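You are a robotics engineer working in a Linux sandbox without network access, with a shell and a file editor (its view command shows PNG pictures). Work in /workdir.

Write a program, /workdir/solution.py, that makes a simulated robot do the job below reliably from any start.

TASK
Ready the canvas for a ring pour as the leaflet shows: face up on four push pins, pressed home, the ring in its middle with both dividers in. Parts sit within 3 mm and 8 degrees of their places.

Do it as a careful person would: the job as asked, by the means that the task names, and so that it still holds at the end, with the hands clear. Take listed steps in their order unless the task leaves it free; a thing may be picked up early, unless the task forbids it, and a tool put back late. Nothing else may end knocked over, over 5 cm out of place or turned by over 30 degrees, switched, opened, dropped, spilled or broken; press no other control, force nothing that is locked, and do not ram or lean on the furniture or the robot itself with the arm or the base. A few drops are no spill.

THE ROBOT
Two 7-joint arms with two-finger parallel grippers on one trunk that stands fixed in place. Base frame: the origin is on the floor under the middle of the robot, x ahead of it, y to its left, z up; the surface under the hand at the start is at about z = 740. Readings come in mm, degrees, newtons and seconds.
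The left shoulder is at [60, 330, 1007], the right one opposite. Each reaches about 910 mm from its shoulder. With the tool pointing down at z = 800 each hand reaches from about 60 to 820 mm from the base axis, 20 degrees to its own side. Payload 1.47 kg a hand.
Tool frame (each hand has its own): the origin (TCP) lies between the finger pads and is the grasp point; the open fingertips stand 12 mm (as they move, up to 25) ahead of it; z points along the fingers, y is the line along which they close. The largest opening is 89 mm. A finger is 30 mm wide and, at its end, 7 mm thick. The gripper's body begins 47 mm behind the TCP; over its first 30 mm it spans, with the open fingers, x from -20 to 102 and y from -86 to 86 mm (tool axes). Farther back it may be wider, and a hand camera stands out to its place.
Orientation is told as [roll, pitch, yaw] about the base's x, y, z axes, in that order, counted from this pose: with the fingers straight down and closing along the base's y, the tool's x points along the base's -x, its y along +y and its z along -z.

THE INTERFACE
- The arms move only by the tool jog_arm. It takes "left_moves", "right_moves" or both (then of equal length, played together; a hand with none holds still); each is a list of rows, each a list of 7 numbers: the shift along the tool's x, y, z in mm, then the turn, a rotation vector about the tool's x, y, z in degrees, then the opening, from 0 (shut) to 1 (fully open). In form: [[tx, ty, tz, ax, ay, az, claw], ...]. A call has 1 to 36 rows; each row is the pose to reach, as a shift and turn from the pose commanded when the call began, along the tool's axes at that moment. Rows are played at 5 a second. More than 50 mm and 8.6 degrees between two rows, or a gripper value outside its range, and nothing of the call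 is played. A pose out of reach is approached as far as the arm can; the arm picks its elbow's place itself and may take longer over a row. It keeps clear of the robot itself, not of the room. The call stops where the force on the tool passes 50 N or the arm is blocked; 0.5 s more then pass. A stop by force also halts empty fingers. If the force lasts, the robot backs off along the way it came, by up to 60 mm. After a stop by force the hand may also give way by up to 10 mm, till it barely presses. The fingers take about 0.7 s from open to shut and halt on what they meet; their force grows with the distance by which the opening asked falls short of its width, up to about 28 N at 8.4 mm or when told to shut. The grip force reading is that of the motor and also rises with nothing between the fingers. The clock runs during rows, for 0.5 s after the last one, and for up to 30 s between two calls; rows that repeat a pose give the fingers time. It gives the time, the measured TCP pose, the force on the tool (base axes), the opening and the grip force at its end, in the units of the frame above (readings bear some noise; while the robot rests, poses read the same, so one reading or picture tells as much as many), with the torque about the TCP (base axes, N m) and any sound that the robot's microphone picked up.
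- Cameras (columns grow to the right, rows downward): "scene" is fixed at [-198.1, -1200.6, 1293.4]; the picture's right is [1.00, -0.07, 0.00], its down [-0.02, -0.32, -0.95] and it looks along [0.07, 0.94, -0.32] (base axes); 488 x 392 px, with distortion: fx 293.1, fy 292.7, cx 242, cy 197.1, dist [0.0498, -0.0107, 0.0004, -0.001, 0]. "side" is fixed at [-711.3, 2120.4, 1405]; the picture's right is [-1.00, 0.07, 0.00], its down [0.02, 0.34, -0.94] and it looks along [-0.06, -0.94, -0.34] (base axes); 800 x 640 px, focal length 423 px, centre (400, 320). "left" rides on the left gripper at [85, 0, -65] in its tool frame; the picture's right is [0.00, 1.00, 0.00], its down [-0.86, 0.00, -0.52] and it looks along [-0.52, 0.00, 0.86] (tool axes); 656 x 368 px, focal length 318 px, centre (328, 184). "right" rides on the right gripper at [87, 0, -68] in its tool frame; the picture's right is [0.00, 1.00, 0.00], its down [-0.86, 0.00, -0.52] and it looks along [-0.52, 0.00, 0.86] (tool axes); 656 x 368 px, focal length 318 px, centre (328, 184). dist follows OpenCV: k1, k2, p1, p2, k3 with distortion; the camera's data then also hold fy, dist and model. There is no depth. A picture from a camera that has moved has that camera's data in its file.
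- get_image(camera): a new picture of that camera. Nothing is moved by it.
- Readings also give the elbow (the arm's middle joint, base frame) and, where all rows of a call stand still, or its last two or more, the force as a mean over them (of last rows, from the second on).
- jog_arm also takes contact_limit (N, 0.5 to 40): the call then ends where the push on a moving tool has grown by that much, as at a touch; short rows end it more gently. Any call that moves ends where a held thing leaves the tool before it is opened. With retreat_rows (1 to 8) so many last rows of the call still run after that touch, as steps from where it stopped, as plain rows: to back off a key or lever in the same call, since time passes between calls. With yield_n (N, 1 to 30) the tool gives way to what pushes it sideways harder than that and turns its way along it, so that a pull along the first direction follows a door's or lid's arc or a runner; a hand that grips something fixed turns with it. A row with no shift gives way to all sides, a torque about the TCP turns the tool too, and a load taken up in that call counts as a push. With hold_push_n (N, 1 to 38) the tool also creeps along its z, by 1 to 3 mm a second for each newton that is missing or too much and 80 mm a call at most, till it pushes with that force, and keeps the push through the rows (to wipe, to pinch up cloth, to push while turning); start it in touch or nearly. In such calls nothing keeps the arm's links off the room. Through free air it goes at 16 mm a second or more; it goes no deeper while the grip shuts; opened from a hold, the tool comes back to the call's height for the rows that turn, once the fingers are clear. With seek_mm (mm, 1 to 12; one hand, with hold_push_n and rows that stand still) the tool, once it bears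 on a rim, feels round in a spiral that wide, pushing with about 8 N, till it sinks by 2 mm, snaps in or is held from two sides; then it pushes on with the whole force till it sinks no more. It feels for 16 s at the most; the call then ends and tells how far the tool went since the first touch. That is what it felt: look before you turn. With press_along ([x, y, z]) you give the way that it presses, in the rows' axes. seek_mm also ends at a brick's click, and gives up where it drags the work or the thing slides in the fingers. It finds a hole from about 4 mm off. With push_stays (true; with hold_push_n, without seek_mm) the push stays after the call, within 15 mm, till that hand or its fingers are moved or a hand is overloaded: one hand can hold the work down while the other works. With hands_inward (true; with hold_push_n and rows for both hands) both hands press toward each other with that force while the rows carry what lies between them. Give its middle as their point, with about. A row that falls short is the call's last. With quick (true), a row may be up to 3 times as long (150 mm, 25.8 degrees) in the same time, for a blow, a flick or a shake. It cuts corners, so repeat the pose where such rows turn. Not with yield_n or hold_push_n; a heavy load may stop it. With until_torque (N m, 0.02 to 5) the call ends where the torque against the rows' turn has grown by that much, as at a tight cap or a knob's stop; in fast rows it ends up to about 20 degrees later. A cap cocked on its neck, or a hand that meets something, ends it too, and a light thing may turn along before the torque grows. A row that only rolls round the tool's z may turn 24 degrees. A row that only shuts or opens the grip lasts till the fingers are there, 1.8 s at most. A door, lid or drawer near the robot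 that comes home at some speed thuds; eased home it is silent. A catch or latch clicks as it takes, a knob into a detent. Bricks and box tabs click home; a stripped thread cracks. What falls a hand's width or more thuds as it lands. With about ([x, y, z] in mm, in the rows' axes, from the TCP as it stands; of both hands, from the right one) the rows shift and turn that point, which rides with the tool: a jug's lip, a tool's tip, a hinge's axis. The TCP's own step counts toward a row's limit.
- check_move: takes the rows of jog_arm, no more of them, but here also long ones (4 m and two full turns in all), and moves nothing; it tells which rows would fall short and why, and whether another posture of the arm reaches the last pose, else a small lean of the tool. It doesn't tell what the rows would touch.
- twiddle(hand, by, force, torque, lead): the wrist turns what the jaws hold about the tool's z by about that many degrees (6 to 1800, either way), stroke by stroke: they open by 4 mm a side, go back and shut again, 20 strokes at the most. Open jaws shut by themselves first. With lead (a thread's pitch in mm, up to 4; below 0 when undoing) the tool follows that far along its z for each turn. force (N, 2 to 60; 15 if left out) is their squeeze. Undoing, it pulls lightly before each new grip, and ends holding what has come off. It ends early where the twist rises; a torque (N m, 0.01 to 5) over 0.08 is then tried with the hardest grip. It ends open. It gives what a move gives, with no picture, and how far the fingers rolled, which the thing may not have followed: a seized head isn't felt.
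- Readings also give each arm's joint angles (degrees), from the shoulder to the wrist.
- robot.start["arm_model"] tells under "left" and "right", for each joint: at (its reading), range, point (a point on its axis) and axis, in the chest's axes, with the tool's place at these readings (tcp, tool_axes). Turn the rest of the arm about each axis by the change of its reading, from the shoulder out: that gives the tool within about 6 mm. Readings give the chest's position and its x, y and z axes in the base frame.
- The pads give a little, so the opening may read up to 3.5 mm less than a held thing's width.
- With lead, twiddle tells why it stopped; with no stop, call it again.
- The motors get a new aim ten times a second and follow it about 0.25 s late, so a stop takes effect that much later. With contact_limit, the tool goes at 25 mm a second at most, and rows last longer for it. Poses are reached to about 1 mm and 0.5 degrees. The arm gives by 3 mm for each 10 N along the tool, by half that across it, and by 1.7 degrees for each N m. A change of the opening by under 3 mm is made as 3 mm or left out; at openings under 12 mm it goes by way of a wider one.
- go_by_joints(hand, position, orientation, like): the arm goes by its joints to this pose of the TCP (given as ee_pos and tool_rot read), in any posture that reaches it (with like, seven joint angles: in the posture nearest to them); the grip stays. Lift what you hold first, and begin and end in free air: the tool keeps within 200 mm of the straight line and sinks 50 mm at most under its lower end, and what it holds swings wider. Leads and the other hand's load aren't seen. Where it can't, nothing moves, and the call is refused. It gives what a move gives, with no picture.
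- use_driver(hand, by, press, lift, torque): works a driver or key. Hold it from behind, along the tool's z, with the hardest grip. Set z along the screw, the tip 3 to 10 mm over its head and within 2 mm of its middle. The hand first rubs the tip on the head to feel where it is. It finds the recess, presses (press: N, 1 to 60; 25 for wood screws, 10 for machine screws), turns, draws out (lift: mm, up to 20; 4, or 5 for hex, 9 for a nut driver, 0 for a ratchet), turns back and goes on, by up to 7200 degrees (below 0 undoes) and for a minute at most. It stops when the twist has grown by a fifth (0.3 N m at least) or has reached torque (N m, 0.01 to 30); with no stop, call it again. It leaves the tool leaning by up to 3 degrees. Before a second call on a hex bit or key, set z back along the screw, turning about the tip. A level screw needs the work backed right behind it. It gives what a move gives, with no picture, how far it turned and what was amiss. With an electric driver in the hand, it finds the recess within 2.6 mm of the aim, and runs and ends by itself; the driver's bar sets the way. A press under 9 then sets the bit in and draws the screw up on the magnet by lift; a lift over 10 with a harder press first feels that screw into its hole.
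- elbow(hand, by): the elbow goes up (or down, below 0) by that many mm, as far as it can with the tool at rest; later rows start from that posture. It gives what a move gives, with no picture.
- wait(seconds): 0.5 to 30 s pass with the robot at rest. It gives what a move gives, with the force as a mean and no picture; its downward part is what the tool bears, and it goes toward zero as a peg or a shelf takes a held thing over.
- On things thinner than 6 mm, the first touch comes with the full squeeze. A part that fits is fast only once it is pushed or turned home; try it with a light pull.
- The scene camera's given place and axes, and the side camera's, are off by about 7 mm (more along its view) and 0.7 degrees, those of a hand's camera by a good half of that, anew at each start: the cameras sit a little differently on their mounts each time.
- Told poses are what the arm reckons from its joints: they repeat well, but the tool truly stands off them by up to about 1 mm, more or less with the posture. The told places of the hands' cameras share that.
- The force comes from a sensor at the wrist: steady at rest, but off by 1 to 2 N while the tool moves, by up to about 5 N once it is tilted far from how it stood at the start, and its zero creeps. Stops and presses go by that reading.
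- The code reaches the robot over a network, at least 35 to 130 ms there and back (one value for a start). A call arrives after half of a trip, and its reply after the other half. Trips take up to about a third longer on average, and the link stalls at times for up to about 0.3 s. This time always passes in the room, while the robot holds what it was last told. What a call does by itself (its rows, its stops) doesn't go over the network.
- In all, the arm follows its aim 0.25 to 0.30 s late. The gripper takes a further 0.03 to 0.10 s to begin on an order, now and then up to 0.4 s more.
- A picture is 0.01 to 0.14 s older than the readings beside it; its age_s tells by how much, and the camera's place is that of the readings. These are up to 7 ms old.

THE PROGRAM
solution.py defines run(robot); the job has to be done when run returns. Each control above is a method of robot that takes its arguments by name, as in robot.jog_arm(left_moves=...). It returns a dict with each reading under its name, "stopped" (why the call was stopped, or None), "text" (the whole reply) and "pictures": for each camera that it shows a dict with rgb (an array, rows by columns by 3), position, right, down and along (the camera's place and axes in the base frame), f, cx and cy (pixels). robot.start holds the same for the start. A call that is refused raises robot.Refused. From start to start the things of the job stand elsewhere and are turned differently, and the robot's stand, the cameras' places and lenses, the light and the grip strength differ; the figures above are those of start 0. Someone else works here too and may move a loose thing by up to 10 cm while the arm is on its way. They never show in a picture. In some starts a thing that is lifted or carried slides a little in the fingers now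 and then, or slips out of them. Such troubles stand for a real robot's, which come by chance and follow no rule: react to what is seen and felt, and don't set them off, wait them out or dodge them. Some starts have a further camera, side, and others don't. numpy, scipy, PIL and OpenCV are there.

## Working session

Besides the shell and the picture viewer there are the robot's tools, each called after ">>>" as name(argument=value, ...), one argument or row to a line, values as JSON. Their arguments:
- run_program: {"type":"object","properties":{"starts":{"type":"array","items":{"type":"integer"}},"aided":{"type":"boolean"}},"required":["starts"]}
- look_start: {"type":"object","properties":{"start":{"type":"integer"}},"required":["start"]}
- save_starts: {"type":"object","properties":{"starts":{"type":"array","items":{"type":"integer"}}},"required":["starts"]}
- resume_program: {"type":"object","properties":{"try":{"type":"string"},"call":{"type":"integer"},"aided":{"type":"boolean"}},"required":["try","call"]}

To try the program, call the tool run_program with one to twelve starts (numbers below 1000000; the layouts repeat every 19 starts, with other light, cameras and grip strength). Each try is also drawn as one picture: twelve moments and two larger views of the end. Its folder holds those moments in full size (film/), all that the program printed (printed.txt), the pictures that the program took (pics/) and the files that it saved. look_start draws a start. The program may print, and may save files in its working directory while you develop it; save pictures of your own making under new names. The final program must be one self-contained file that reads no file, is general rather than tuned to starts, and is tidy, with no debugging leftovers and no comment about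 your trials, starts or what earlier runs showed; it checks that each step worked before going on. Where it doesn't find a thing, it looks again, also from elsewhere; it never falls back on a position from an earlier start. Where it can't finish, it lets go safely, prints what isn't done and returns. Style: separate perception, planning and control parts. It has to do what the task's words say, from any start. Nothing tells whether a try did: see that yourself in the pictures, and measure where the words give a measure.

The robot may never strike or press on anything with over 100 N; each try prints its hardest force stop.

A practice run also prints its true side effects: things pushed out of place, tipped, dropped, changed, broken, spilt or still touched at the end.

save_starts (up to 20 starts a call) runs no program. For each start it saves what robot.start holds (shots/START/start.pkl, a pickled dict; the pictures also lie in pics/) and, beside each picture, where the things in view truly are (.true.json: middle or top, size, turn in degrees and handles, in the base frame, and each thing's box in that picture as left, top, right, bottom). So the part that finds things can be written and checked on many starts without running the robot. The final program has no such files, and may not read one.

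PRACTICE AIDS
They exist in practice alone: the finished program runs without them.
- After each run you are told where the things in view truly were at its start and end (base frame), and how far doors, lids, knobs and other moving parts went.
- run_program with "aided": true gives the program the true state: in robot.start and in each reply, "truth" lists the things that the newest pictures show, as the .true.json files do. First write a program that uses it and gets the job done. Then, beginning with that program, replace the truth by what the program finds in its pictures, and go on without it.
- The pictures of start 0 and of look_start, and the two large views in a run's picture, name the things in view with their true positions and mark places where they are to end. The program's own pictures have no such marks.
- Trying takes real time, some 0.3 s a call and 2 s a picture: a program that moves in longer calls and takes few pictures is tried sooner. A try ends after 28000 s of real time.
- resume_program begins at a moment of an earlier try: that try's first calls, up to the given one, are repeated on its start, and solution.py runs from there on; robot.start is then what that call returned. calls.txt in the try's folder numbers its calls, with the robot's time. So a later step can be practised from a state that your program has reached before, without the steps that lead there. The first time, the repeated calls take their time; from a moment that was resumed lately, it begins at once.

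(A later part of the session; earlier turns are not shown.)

```bash
cd /workdir && cat src/d_parts.py; cat src/z_trace.py; cat xc.py; cat mkc.sh mk.sh rs.sh t.sh mkf.py
```

```text
# ======================================================================================
# Perception: pins, ring and dividers
# ======================================================================================

class Body:
    """A rigid part with a pose. Its kinds tell their shape (hulls, outline) and their colour."""

    def __init__(self, centre, axes):
        self.centre, self.axes = np.array(centre, float), axes
        self.support = 0.0    # how much of its outline the last fit found

    def placed(self, centre, axes=None):
        other = copy.copy(self)
        other.centre, other.axes = np.array(centre, float), self.axes if axes is None else axes
        return other

    def carried(self, old, new):
        """The part after the pose that it is fixed in has gone from old to new."""
        spin = new[1] @ old[1].T
        return self.placed(new[0] + spin @ (self.centre - old[0]), spin @ self.axes)

    def world(self, points):
        return self.centre + np.asarray(points) @ self.axes.T

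    def circle(self, radius, height, count):
        angles = np.linspace(0, 2 * np.pi, count, endpoint=False)
        return self.world(np.column_stack([radius * np.cos(angles), radius * np.sin(angles), np.full(count, height)]))

    @property
    def middle(self):
        points = np.concatenate(self.hulls())
        return (points.min(0) + points.max(0)) / 2

    def edges(self, view, reach):
        """The points of the outline that no finger covers or backs, and the edges found for them."""
        points, tangents, outwards = self.outline(view.position)
        found, normals, good = find_edges(view, -self.colour(view), points, tangents, outwards, reach, 0.05)
        found = colour_step(view, found, normals)
        free = ~view.on_finger(np.where(good[:, None], found, view.project(points)) + 2.5 * normals)
        return points[free], found[free], normals[free], good[free]

    def fit(self, views, reaches=(5, 3, 2, 2), firm=()):
        """The part fitted to its outline in the views. firm: the shifts (0-2) and turns (3-5) that are known."""
        weights = np.array([2.0 if k in firm else 0.04 for k in range(6)])
        x = np.zeros(6)

        def moved(x):
            return self.placed(self.world(x[:3]), self.axes @ Rotation.from_rotvec(x[3:], degrees=True).as_matrix())

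        for reach in reaches:
            begin = moved(x)
            edges = [begin.edges(view, reach) for view in views]

            def misfit(x):
                trial = moved(x)
                return np.concatenate([
                    edge_misfit(view, trial.world((points - begin.centre) @ begin.axes), found, normals)[good]
                    for view, (points, found, normals, good) in zip(views, edges)])

            def cost(x):
                errors = misfit(x)
                return np.r_[np.sign(errors) * 0.7 * np.sqrt(np.log1p((errors / 0.7) ** 2)), weights * x]

            x = least_squares(cost, x, max_nfev=15).x
        fitted = moved(x)
        looked = max(20 * len(views), sum(len(edge[3]) for edge in edges))
        fitted.support = np.sum(np.exp(-(misfit(x) / 0.8) ** 2)) / looked
        return fitted

    def match(self, view, reach, colour=None):
        """Slides the part across the view by up to reach mm, onto its colour. Gives (score, part)."""
        colour = self.colour(view) if colour is None else colour
        middle = self.middle
        spot, scale = view.project(middle), view.scale(middle)
        size = min(int(1.2 * np.abs(view.project(np.concatenate(self.hulls())) - spot).max()) + 4, 200)
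        reach, corner = int(reach * scale) + 1, np.round(np.clip(spot, -3000, 3000)).astype(int) - size
        body = view.cover(self.hulls(), (2 * size + 1,) * 2, corner).astype(np.float32)
        halo = cv2.dilate(body, np.ones((2 * (size // 8) + 3,) * 2)) - body
        shift = np.float32([[1, 0, reach - corner[0]], [0, 1, reach - corner[1]]])
        window = cv2.warpAffine(colour.astype(np.float32), shift, (2 * (size + reach) + 1,) * 2)
        score = cv2.matchTemplate(window, (body - 0.7 * halo) / max(body.sum(), 1), cv2.TM_CCORR)
        i, j = np.unravel_index(np.argmax(score), score.shape)
        found = view.position + view.rays(spot + [j - reach, i - reach]) * view.focal / scale
        return float(score[i, j]), self.placed(self.centre + found - middle)

    def triangulate(self, views, reach, firm=()):
        """The pose of the part, which is within reach of this one, from two or more views."""
        middles = [self.match(view, reach)[1].middle for view in views]
        found = self.placed(self.centre - self.middle + meeting_point([view.position for view in views], middles, self.middle))
        return max((guess.fit(views, firm=firm) for guess in (self, found)), key=lambda part: part.support)


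class Pin(Body):
    """A push pin, from the middle of its wide flange; its z is the way that the needle points."""

    ON_FLOOR = (0, 4)

    @classmethod
    def lying(cls, middle, yaw, floor):
        flange = middle - (PIN_HEAD + PIN_SEAT) / 2 * heading(yaw)
        return cls(at_height(flange, floor + PIN_RADIUS), frame(heading(yaw) + 0.08 * EZ, EZ))

    @classmethod
    def leaning(cls, middle, yaw, rise):
        axis = turn(heading(yaw - 90), rise) @ heading(yaw)
        return cls(middle - (PIN_HEAD + PIN_SEAT) / 2 * axis, frame(axis, EZ))

    @classmethod
    def seated(cls, hole):
        return cls(hole + PIN_SEAT * EZ, frame(-EZ, EX))

    @property
    def axis(self):
        return self.axes[:, 2]

    @property
    def middle(self):
        return self.along((PIN_HEAD + PIN_SEAT) / 2)

    def along(self, distance):
        return self.centre + distance * self.axis

    def hulls(self):
        rims = [self.circle(radius, height, 20) for height, radius in PIN_PROFILE]
        return [np.concatenate(pair) for pair in zip(rims, rims[1:])]

    def surface(self):
        return np.concatenate(self.hulls() + [[self.along(h) for h in np.linspace(PIN_SEAT, PIN_TIP, 5)]])

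    def outline(self, eye):
        """Points of the body's outline as seen from eye, with tangents and outward directions."""
        spokes = self.circle(1.0, 0.0, 40) - self.centre
        points, tangents, cores = [], [], []
        for k, core in ((0, 0), (1, 0), (4, 4), (5, 4)):
            points.append(self.along(PIN_PROFILE[k, 0]) + PIN_PROFILE[k, 1] * spokes)
            tangents.append(np.cross(self.axis, spokes))
            cores.append(np.tile(self.along(PIN_PROFILE[core:core + 2, 0].mean()), (len(spokes), 1)))
        beside = unit(np.cross(self.axis, self.centre - eye))
        for k, count in ((0, 2), (2, 7), (4, 2)):
            for h in np.linspace(PIN_PROFILE[k, 0], PIN_PROFILE[k + 1, 0], count + 2)[1:-1]:
                points.append(self.along(h) + np.interp(h, *PIN_PROFILE.T) * np.array([beside, -beside]))
                tangents.append([self.axis] * 2)
                cores.append([self.along(h)] * 2)
        points, tangents, cores = (np.concatenate(part) for part in (points, tangents, cores))
        rays = (points - eye) / np.linalg.norm(points - eye, axis=1, keepdims=True)
        outwards = np.cross(rays, tangents)
        strength = np.linalg.norm(outwards, axis=1)
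        outwards *= (np.sign(np.sum(outwards * (points - cores), 1)) / (strength + 1e-9))[:, None]
        probes = (points + 0.15 * outwards - self.centre)[:, None] + rays[:, None] * np.arange(-28, 28, 0.4)[:, None]
        heights = probes @ self.axis
        radii = np.sqrt(np.maximum(np.sum(probes ** 2, -1) - heights ** 2, 0))
        free = ~np.any(radii < np.interp(heights, *PIN_PROFILE.T, left=-1, right=-1), axis=1) & (strength > 0.4)
        return points[free], tangents[free], outwards[free]

    @staticmethod
    def colour(view):
        return np.clip((view.red + 0.6 * view.blue - 0.02) / 0.45, 0, 1)


class Ring(Body):
    """The pouring ring, from the middle of its top; its z is up and its x points at a groove."""

    UPRIGHT = (3, 4)

    @classmethod
    def standing(cls, place, floor, yaw=0.0):
        return cls(at_height(place, floor + RING_HEIGHT), turn(EZ, yaw))

    def hulls(self):
        return [np.concatenate([self.circle(RING_RADIUS, height, 24) for height in (0, -RING_HEIGHT)])]

    def surface(self):
        return np.concatenate([self.circle(RING_RADIUS, height, 48) for height in np.linspace(0, -RING_HEIGHT, 5)])

    def outline(self, eye):
        outwards = self.circle(1.0, 0.0, 60) - self.centre
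        points = self.centre + RING_RADIUS * outwards
        near = np.sum((eye - points) * outwards, 1) > 0
        points[near] -= RING_HEIGHT * self.axes[:, 2]
        return points, np.cross(self.axes[:, 2], outwards), outwards

    def edges(self, view, reach):
        """On the white canvas, its outline; on the board, where that is faint, the inner edge of its lit rim."""
        if self.centre[2] > BOARD_Z + RING_HEIGHT + CANVAS_HEIGHT + 10:
            return super().edges(view, reach)
        outwards = self.circle(1.0, 0.0, 60) - self.centre
        points = self.centre + RING_BORE * outwards
        return points, *find_edges(view, np.log(view.grey + 8), points, np.cross(self.axes[:, 2], outwards), outwards, reach, 0.03)

    @staticmethod
    def colour(view):
        shade = np.log((cv2.GaussianBlur(view.grey, (0, 0), 0.7) + 8) / (np.percentile(view.grey, 70) + 8))
        return np.clip(-0.3 - 1.6 * shade, 0, 1) * (np.abs(view.red) < 0.3)

    def groove_yaw(self, views):
        """The bearing of a groove; the ribs to each side of the grooves show as bright lines."""
        yaws = np.arange(-45, 45, 0.5)
        ribs = np.array([[r, side * RIB_HALF, 0.0] for r in np.linspace(*RIB_SPAN, 6) for side in (-1, 1)])
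        ribs = np.concatenate([ribs @ turn(EZ, 90 * k).T for k in range(4)])
        points = self.centre + np.array([ribs @ turn(EZ, yaw).T for yaw in yaws])
        score = np.zeros(len(yaws))
        for view in views:
            shade = np.log(view.grey + 8)
            ridges = cv2.GaussianBlur(shade, (0, 0), 0.7) - cv2.GaussianBlur(shade, (0, 0), 2.0)
            score += np.clip(sample(ridges, view.project(points)), -0.1, 0.1).mean(1)
        return yaws[np.argmax(score)]


class Divider(Body):
    """A divider, from the middle of its top edge; its x runs along that edge and its z down the plate."""

    def __init__(self, name, centre, axes, bare=DIVIDER_HEIGHT):
        super().__init__(centre, axes)
        self.name, self.bare = name, bare    # bare: how far down from its top it can be seen

    @property
    def face(self):
        """The direction of its upper face."""
        return self.axes[:, 1] * np.sign(self.axes[2, 1] + 1e-9)

    @property
    def upright(self):
        return self.axes[2, 2] < -0.98

    def hulls(self):
        return [self.world([[x, y, z] for x in (-DIVIDER_HALF, DIVIDER_HALF) for y in (-1, 1) for z in (0, self.bare)])]

    def surface(self):
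        return self.world([[x, 0, z] for x in np.linspace(-DIVIDER_HALF, DIVIDER_HALF, 14) for z in np.linspace(0, self.bare, 9)])

    def laid_flat(self):
        down = level(self.axes[:, 2])
        return self.placed(self.middle - self.bare / 2 * down, frame(down, level(self.axes[:, 0])))

    def agreement(self, views, patches):
        """How well the plate covers just the patches of its colour, from 0 to 1."""
        covers = [view.cover(self.hulls(), patch.shape) > 0 for view, patch in zip(views, patches)]
        return (sum(np.sum(cover & patch) for cover, patch in zip(covers, patches))
                / max(sum(np.sum(cover | patch) for cover, patch in zip(covers, patches)), 1))

    def right_way_up(self, views):
        """The plate with its top at the proper end: the pink one's slot comes from the top, the teal one's from below."""
        def slot(depths):
            lines = self.world([[[x, 0, z] for z in depths] for x in (-6, -1, 0, 1, 6)])
            shades = np.array([sample(self.colour(view), view.project(lines)).mean(1) for view in views])
            return np.sum(shades[:, [0, 4]].mean(1) - shades[:, 1:4].min(1))

        log("slot", slot(np.arange(3.0, 26)), slot(np.arange(35.0, 58)))
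        if (slot(np.arange(3.0, 26)) > slot(np.arange(35.0, 58))) == (self.name == "pink"):
            return self
        return self.placed(self.world([0, 0, DIVIDER_HEIGHT]), self.axes @ turn(EY, 180))

    def outline(self, eye):
        across = [x for x in np.linspace(-DIVIDER_HALF + 3, DIVIDER_HALF - 3, 16) if abs(x) > 6]
        down = np.arange(2.0, self.bare - 5, 2.5)
        rows = [([x, 0, 0], -EZ) for x in across]
        rows += [([side * DIVIDER_HALF, 0, z], side * EX) for z in down for side in (-1, 1)]
        if self.bare == DIVIDER_HEIGHT:
            rows += [([x, 0, DIVIDER_HEIGHT], EZ) for x in across]
        points, outwards = self.world([row[0] for row in rows]), np.array([row[1] for row in rows]) @ self.axes.T
        normal = self.axes[:, 1] * np.sign((eye - self.centre) @ self.axes[:, 1] + 1e-9)
        rim_shows = np.sum((eye - points) * outwards, 1) > 0
        return points + np.where(rim_shows[:, None], -normal, normal), np.cross(normal, outwards), outwards

    def colour(self, view):
        if self.name == "pink":
            return np.clip((view.red + view.blue - 0.15) / 0.35, 0, 1)
        return np.clip((-view.red - 0.5 * view.blue - 0.1) / 0.25, 0, 1)


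def spot_pins(view, scene):
    """The middles of the pins in a view that aren't in the frame, roughly."""
    red, spots = Pin.colour(view), []
    count, labels = cv2.connectedComponents((red > 0.6).astype(np.uint8))
    pinkness = ndimage.mean(view.blue - 0.2 * view.red, labels, np.arange(count))
    red[pinkness[labels] > 0] = 0
    for part in [*scene.seated_pins(), *scene.dividers.values()]:
        red[cv2.dilate(view.cover(part.hulls(), red.shape), np.ones((5, 5))) > 0] = 0
    for _ in range(12):
        depth = cv2.distanceTransform((red > 0.6).astype(np.uint8), cv2.DIST_L2, 3)
        if depth.max() < 2.5:
            break
        pixel = np.array(np.unravel_index(np.argmax(depth), depth.shape)[::-1], float)
        floor = scene.floor(view.on_level(pixel, BOARD_Z + PIN_RADIUS))
        middle = view.on_level(pixel, floor + PIN_RADIUS)
        score, pin = max((Pin.lying(middle, yaw, floor).match(view, 12, red) for yaw in range(0, 360, 30)),
                         key=lambda match: match[0])
        red[cv2.dilate(view.cover(pin.hulls(), red.shape), np.ones((3, 3))) > 0] = 0
        cv2.circle(red, tuple(int(v) for v in pixel), 2, 0, -1)
        if score > 0.55 and scene.board.within(middle, BOARD_HALF + 120):
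            spots.append(view.on_level(view.project(pin.middle), floor + PIN_RADIUS))
    return spots


def measure_loose_pin(views, middle, floor):
    """The pose of the pin that the first view shows at about that place: lying, standing or leaning."""
    matches = sorted((Pin.lying(middle, yaw, floor).match(views[0], 6) for yaw in range(0, 360, 15)),
                     key=lambda match: -match[0])
< truncated lines 299-302 >
...er_way)]
    guesses += [Pin(at_height(middle, floor - PIN_HEAD), np.eye(3)), Pin.seated(at_height(middle, floor + 3))]
    fits = [pin.triangulate(views, 10) for pin in guesses]
    if max(pin.support for pin in fits) < 0.7:
        guesses = [Pin.leaning(middle + 5 * EZ, yaw, rise) for yaw in range(0, 360, 30) for rise in (-55, -28, 28, 55)]
        guesses.sort(key=lambda pin: -sum(pin.match(view, 12)[0] for view in views))
        fits += [pin.triangulate(views, 12) for pin in guesses[:4]]
    return max(fits, key=lambda pin: pin.support)


def spot_ring(view, surface, half):
    """A ring that stands on a level surface of that half size, roughly, or None."""
    step, dark = 2.0, Ring.colour(view).astype(np.float32)
    dark[cv2.dilate(view.cover(view.fingers, dark.shape), np.ones((15, 15))) > 0] = 0
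    plans = [view.plan(dark, surface.centre + rise * EZ, np.max(half) + 40, step) for rise in (RING_HEIGHT, 23, 3)]
    footprint, places = np.min([plan for plan, _ in plans], axis=0), plans[0][1][20:-20, 20:-20]
    radius = step * np.hypot(*np.mgrid[-20:21, -20:21])
    wall, halo = (radius > 20) & (radius < RING_RADIUS - 1), (radius > RING_RADIUS + 3) & (radius < 40)
    score = cv2.matchTemplate(footprint, np.float32(wall / wall.sum() - halo / halo.sum()), cv2.TM_CCORR)
    score[np.any(np.abs(surface.local(places)[..., :2]) > half, axis=-1)] = 0
    i, j = np.unravel_index(np.argmax(score), score.shape)
    ring = Ring.standing(places[i, j], surface.centre[2]).fit([view], (4, 2), firm=(2, *Ring.UPRIGHT, 5))
    log("spot ring", score[i, j], ring.support, ring.centre)
    return ring if score[i, j] > 0.3 and score[i, j] + ring.support > 0.85 else None


def divider_patch(view, name, board):
    """The pixels that show a divider on or beside the board."""
    colour = Divider(name, board.centre, board.axes).colour(view)
    count, labels, stats, middles = cv2.connectedComponentsWithStats((colour > 0.6).astype(np.uint8))
    places = view.on_level(middles, BOARD_Z + 30)
    areas = stats[:, cv2.CC_STAT_AREA] * (ndimage.mean(view.blue - 0.2 * view.red, labels, np.arange(count)) > 0)
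    areas[0] = 0
    areas *= np.all(np.abs(board.local(places)[:, :2]) < BOARD_HALF + [8, 50], axis=1) & (areas > 25)
    return ((areas > 0) & (gap(places, places[np.argmax(areas)]) < 60))[labels]


def patch_place(view, patch, z):
    return view.on_level(np.argwhere(patch).mean(0)[::-1], z)


def standing_divider(view, name, board, patch):
    """The divider that the patch would show if it stood in its stand, roughly."""
    bare, top = DIVIDER_HEIGHT - STAND_HEIGHT, BOARD_Z + DIVIDER_HEIGHT
    plate = Divider(name, at_height(patch_place(view, patch, top - bare / 2), top), frame(-EZ, board.axes[:, 0]), bare)
    plate.centre = view.on_level(view.project(plate.match(view, 15)[1].centre), top)
    return plate.fit([view], (4, 2), firm=(2, 3, 4))


def stray_divider(views, patches, name, middle):
    """The pose of a divider that lies or leans anyhow, or stands with its lower part hidden, round that middle."""
    upright = np.array([frame(-EZ, heading(yaw)) for yaw in range(0, 180, 6)])
    anyhow = np.array([turn(heading(way), lean) @ frame(heading(yaw), heading(yaw + 90)) for yaw in range(0, 180, 10)
                       for lean in range(0, 91, 15) for way in np.linspace(0, 360, lean // 4 + 1, endpoint=False)])
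    shades, guesses = [cv2.GaussianBlur(np.float32(patch), (0, 0), 2.0) for patch in patches], []
    for bare, turns, count in ((DIVIDER_HEIGHT, anyhow, 5), (40.0, upright, 1), (20.0, upright, 1)):
        rim = np.array([[x, 0, z] for x in (-1, -0.4, 0.4, 1) for z in (-1, -0.4, 0.4, 1) if 1 in (abs(x), abs(z))])
        points = middle + np.concatenate([rim * ([DIVIDER_HALF, 0, bare / 2] + margin * np.ones(3))
                                          for margin in (-3, 3)]) @ turns.transpose(0, 2, 1)
        score = sum(sample(shade, view.project(points)) for view, shade in zip(views, shades)) @ np.repeat([1, -1], len(rim))
        guesses += [Divider(name, middle - bare / 2 * turns[k][:, 2], turns[k], bare) for k in np.argsort(-score)[:count]]
    fits = [guess.fit(views, (9, 6, 3, 2)) for guess in guesses]
    for fit in fits: log("  stray", fit.bare, fit.middle, fit.axes[:, 1], fit.axes[:, 2], round(fit.support, 2), round(fit.agreement(views, patches), 2))
    plate = max(fits, key=lambda fit: fit.support + fit.agreement(views, patches) + 0.15 * (fit.bare < DIVIDER_HEIGHT))
    if plate.face[2] > 0.997:
        plate = plate.laid_flat()
    return plate.right_way_up(views) if plate.bare == DIVIDER_HEIGHT else plate


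def spot_fitted(views, name, ring, canvas):
    """The divider of that name if the views show it right down in its own grooves, else None."""
    top, yaws = ring.centre + (DIVIDER_TOP - RING_HEIGHT) * EZ, canvas.yaw + DIVIDER_TURNS[name] + np.arange(-15, 15.1, 0.5)
    plate = Divider(name, top, frame(-EZ, EX), DIVIDER_TOP - RING_HEIGHT)
    along = np.array([x for x in np.linspace(-22, 22, 12) if abs(x) > 7])
    edges = top - 0.5 * EZ + along[:, None] * np.array([heading(yaw) for yaw in yaws])[:, None]
    score = np.min([sample(plate.colour(view), view.project(edges)).mean(1) for view in views], axis=0)
    plate.axes = frame(-EZ, heading(np.average(yaws, weights=np.maximum(score - 0.5 * score.max(), 0) + 1e-9)))
    fitted = plate.fit(views, (6, 3, 2), firm=(0, 1, 3, 4, 5))
    log("shown", name, score.max(), score[[0, -1]], bearing(plate.axes[:, 0]), fitted.support, fitted.centre - top)
    shown = score.max() > max(0.5, 1.3 * score[[0, -1]].max())
    return plate if shown and fitted.support > 0.08 and abs(fitted.centre[2] - top[2]) < 4.0 else None


class Scene:
    """What is known of the things on the board."""

    CORNERS = ((1, 1), (-1, 1), (1, -1), (-1, -1))

    def __init__(self, canvas, block):
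        self.canvas, self.block = canvas, block
        self.board = Square(block.point(0, -BLOCK_ON_BOARD, -BLOCK_HEIGHT), canvas.yaw)
        self.home = Square(at_height(canvas.centre, BOARD_Z), canvas.yaw)
        self.face_up = False
        self.filled = []     # the corners of the frame that have their pin
        self.loose = []      # the other pins
        self.ring = None
        self.dividers = {}   # those that aren't in the ring
        self.fitted = []     # the names of those in the ring
        self.stands = []
        self.checked = False    # whether the ring on the canvas has been seen since anything went wrong

    def hole(self, corner):
        return self.canvas.point(corner[0] * HOLE_HALF, corner[1] * HOLE_HALF)

    def seated_pins(self):
        return [] if self.face_up else [Pin.seated(self.hole(corner)) for corner in self.filled]

    def divider_seat(self, name):
        """A divider as it stands in the ring's grooves."""
        yaw = self.canvas.yaw + DIVIDER_TURNS[name]
        yaw += wrap(bearing(self.ring.axes[:, 0]) - yaw, 90)
        return Divider(name, at_height(self.ring.centre, self.canvas.centre[2] + DIVIDER_TOP),
                       frame(-EZ, heading(yaw)), DIVIDER_TOP - RING_HEIGHT)

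    def ring_is_centred(self, tolerance):
        """Whether the ring is within so many mm of the canvas's middle, and turned by under 2.5 times as many degrees."""
        log("ring error", self.canvas.local(self.ring.centre), wrap(bearing(self.ring.axes[:, 0]) - self.canvas.yaw, 90))
        return (gap(self.ring.centre, self.canvas.centre) < tolerance
                and abs(wrap(bearing(self.ring.axes[:, 0]) - self.canvas.yaw, 90)) < 2.5 * tolerance)

    def floor(self, place):
        """The level on which a thing lies at that place."""
        if self.canvas.within(place, WELL_HALF) and not self.face_up:
            return BOARD_Z + CLOTH
        for square, half in [(self.canvas, CANVAS_HALF), (self.block, BLOCK_HALF), (self.board, BOARD_HALF)]:
            if square.within(place, half):
                return square.centre[2]
        return TABLE_Z

    def obstacles(self, but=()):
        """Points on all that a hand may hit; the space beyond the board, where the leaflet leans, counts too."""
        y, z = np.meshgrid(np.arange(-400, 401, 12.0), np.arange(0, 271, 12.0))
        beyond = np.stack([BOARD_HALF[0] + 12 + 0.45 * z, y, z], -1).reshape(-1, 3)
        clouds = [self.board.centre + beyond @ self.board.axes.T, self.block.top(BLOCK_HALF)]
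        clouds += [stand.top(STAND_HALF) for stand in self.stands]
        if self.canvas not in but:
            clouds.append(self.canvas.top(CANVAS_HALF, -1.0 if self.face_up else WELL_HALF - 3))
            clouds += [pin.surface() for pin in self.seated_pins()]
        parts = [*self.loose, *self.dividers.values(), self.ring]
        if self.ring is not None and self.ring not in but:
            parts += [self.divider_seat(name) for name in self.fitted]
        return np.concatenate(clouds + [part.surface() for part in parts if part is not None and part not in but])


import pickle, sys, types
np.set_printoptions(suppress=True, linewidth=200, precision=2)
_T = open('trace.txt', 'w')
def log(*a):
    print(*a, file=_T, flush=True)
def trace(arm, rows, options):
    r = arm.reply
    extra = [l for l in r['text'].split('\n') if not l.startswith(('left', 'right', 'chest', 'time_s'))]
    log(f"  [{r['time_s']:.1f}] {arm.name[0]} n{len(rows)} {options or ''} at", r[arm.name + '_ee_pos'], r[arm.name + '_tool_rot'], 'F', r[arm.name + '_ft_force'], 'T', r[arm.name + '_wrist_torque'],
          'w', r[arm.name + '_grip_width'], r[arm.name + '_grasp_force'], 'q', [int(v) for v in r[arm.name + '_joint angles']], 'lag', arm.position-arm.aim[0] if not rows else '', ' | '.join(extra))
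def truth(robot, name, cam='scene'):
    if 'truth' not in robot.start: return
    r = robot.get_image(camera=cam)
    for t in r.get('truth', []):
        if name in t['name'] and 'mailer' not in t['name']: log('   TRUTH', t['name'], t['centre'], t['yaw'], t['tilt'], t['foot_top_z'])
def _mod():
    m = types.ModuleType(Cell.__module__); m.__dict__.update(Cell.__init__.__globals__); sys.modules[Cell.__module__] = m
def checkpoint(cell, name):
    _mod(); keep = [(a.robot, a.reply) for a in cell.arms]
    cell.left.rest(); t = cell.left.reply['time_s']
    for a in cell.arms: a.robot = a.reply = None
    pickle.dump(cell, open(f'ck_{name}.pkl', 'wb'))
    for a, (r, p) in zip(cell.arms, keep): a.robot, a.reply = r, p
    log('CHECKPOINT', name, t)
def restore(robot, path):
    _mod(); cell = pickle.load(open(path, 'rb'))
    for a in cell.arms: a.robot, a.reply = robot, robot.start
    cell.left.other, cell.right.other = cell.right, cell.left
    cell.scene.__dict__.setdefault('checked', True)
    for a in cell.arms:
        if np.linalg.norm(a.aim[0]-a.position)>5: a.aim=a.pose; a.opening=a.width
    pickle.dump([(a.offset,a.mount.error,a.mount.gains) for a in cell.arms]+[cell.scene.canvas.centre,cell.scene.canvas.yaw],open('cal.pkl','wb'))
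    return cell

class Chaos:
    def __init__(self, robot, cell, rates, budget, seed=0):
        self.r, self.cell, self.rates, self.budget = robot, cell, rates, dict.fromkeys(rates, budget)
        self.rng = np.random.default_rng([seed, int(abs(robot.start['left_ee_pos'][0]) * 10), int(abs(robot.start['right_ee_pos'][1]) * 10)])
    def __getattr__(self, k): return getattr(self.r, k)
    def jog_arm(self, **kw):
        arm = self.cell.left if 'left_moves' in kw else self.cell.right
        key = arm.name + '_moves'; rows = kw[key]
        kind = getattr(arm.load, 'name', type(arm.load).__name__)
        if self.budget.get(kind, 0) > 0 and arm.other.load is None and len(kw) == 1 and np.abs(rows[-1][:6]).max() > 0.5 and len(rows) > 2:
            hits = np.flatnonzero(self.rng.random(len(rows)) < self.rates[kind])
            if len(hits):
                self.budget[kind] -= 1
                claw = min(1.0, (arm.width + 8) / 89)
                rows = [list(r) for r in (rows + [rows[-1]] * 3)[:hits[0] + 3]][:36]
                for r in rows[hits[0]:]: r[6] = claw
                reply = dict(self.r.jog_arm(**{key: rows}))
                reply['stopped'] = f"({arm.name} hand): the held thing left the tool"
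                arm.opening = claw * 89
                log('CHAOS', kind, arm.name, reply[arm.name + '_ee_pos'], reply[arm.name + '_tool_rot'])
                return reply
        return self.r.jog_arm(**kw)
def chaos(cell, rates, budget, seed=0):
    c = Chaos(cell.left.robot, cell, rates, budget, seed)
    for a in cell.arms: a.robot = c

def missed(step, trouble):
    import traceback
    if not isinstance(trouble, Miss): log('BUG', traceback.format_exc()); print('BUG', repr(trouble))
    log("MISS", trouble)
    if 'truth' in step.left.robot.start: step.left.rest(1.0); truth(step.left.robot, '')
def run(robot):
    cell=Cell(robot)
    chaos(cell,dict(Pin=1/200,Body=1/90,Ring=1/25,pink=1/35,teal=1/35),2,1)
    steps=[Survey(cell)]+[SetPin(cell,c) for c in Scene.CORNERS]+[TurnCanvas(cell),SetRing(cell),SetDivider(cell,"pink"),SetDivider(cell,"teal"),CheckRing(cell)]
    for k,step in enumerate(steps):
        if k: checkpoint(cell,k)
        why=step.perform()
        if why: print('not done',step.what,why); log('NOT DONE',step.what,why); break
    else: checkpoint(cell,len(steps))
    cell.withdraw()
    log('END');truth(robot,'')
#!/bin/bash
# mkc.sh "rates dict" budget seed
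sed "s/#CHAOS/chaos(cell,$1,$2,${3:-0})/" x1.py > xc.py; ./mk.sh src/h_job.py xc.py
#!/bin/bash
cat src/a_head.py src/a_const.py src/b_geom.py src/c_vision.py src/d_parts.py src/e_kin.py src/f_plan.py src/g_arm.py src/z_trace.py "$@" > solution.py
python -c "import ast;ast.parse(open('solution.py').read())"
#!/bin/bash
# rs.sh RUN k : recover and go on from step k (to step $3)
cat > x3.py <<F


def run(robot):
    cell=restore(robot,'/workdir/runs/$1/ck_$2.pkl'); cell.scene.checked=False
    for a in cell.arms: a.kinematics.limits[3,0]=20; a.load=None
    steps=[Survey(cell)]+[SetPin(cell,c) for c in Scene.CORNERS]+[TurnCanvas(cell),SetRing(cell),SetDivider(cell,"pink"),SetDivider(cell,"teal"),CheckRing(cell)]
    steps[$2].recover()
    for step in steps[$2:${3:-$2}+1]:
        why=step.perform()
        if why: print('not done',step.what,why); break
    log('END');truth(robot,'')
F
./mk.sh src/h_job.py x3.py
#!/bin/bash
./tr.sh $1 $2 $3 ${4:-230} | sed 's/ T \[[^]]*\]//; s/ q \[[^]]*\]//; s/lag  //; s/contact_limit/cl/; s/stopped in row/row/' | grep -v "  stray\|TRUTH push\|TRUTH leaflet\|TRUTH c.* work"
import re,ast
parts=[open(f'/workdir/src/{n}.py').read().strip('\n') for n in 'a_head a_const b_geom c_vision d_parts e_kin f_plan g_arm h_job i_run'.split()]
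text=parts[0]+'\n\n'+'\n\n\n'.join(parts[1:])+'\n'
text='\n'.join(l for l in text.split('\n') if not re.search(r'(?<![\w.])(log|trace|truth)\(|# DEBUG',l))
text=re.sub(r'\n{4,}','\n\n\n',text)
ast.parse(text); open('/workdir/solution.py','w').write(text); print(text.count('\n'),'lines; longest',max(map(len,text.split('\n'))))
```

```bash
cd /workdir && python mkf.py && python -m pyflakes solution.py 2>&1 | head; awk 'length>125' solution.py | head -20
```

```text
2341 lines; longest 131
python3.13: No module named pyflakes
        found = self.placed(self.centre - self.middle + meeting_point([view.position for view in views], middles, self.middle))
        return points, *find_edges(view, np.log(view.grey + 8), points, np.cross(self.axes[:, 2], outwards), outwards, reach, 0.03)
        return self.world([[x, 0, z] for x in np.linspace(-DIVIDER_HALF, DIVIDER_HALF, 14) for z in np.linspace(0, self.bare, 9)])
        watcher.travel(*camera_pose(self.scene.ring.centre + 30 * EZ, 235, tool_axes(-90, -38)), height=950, opening=FULL_OPENING)
```

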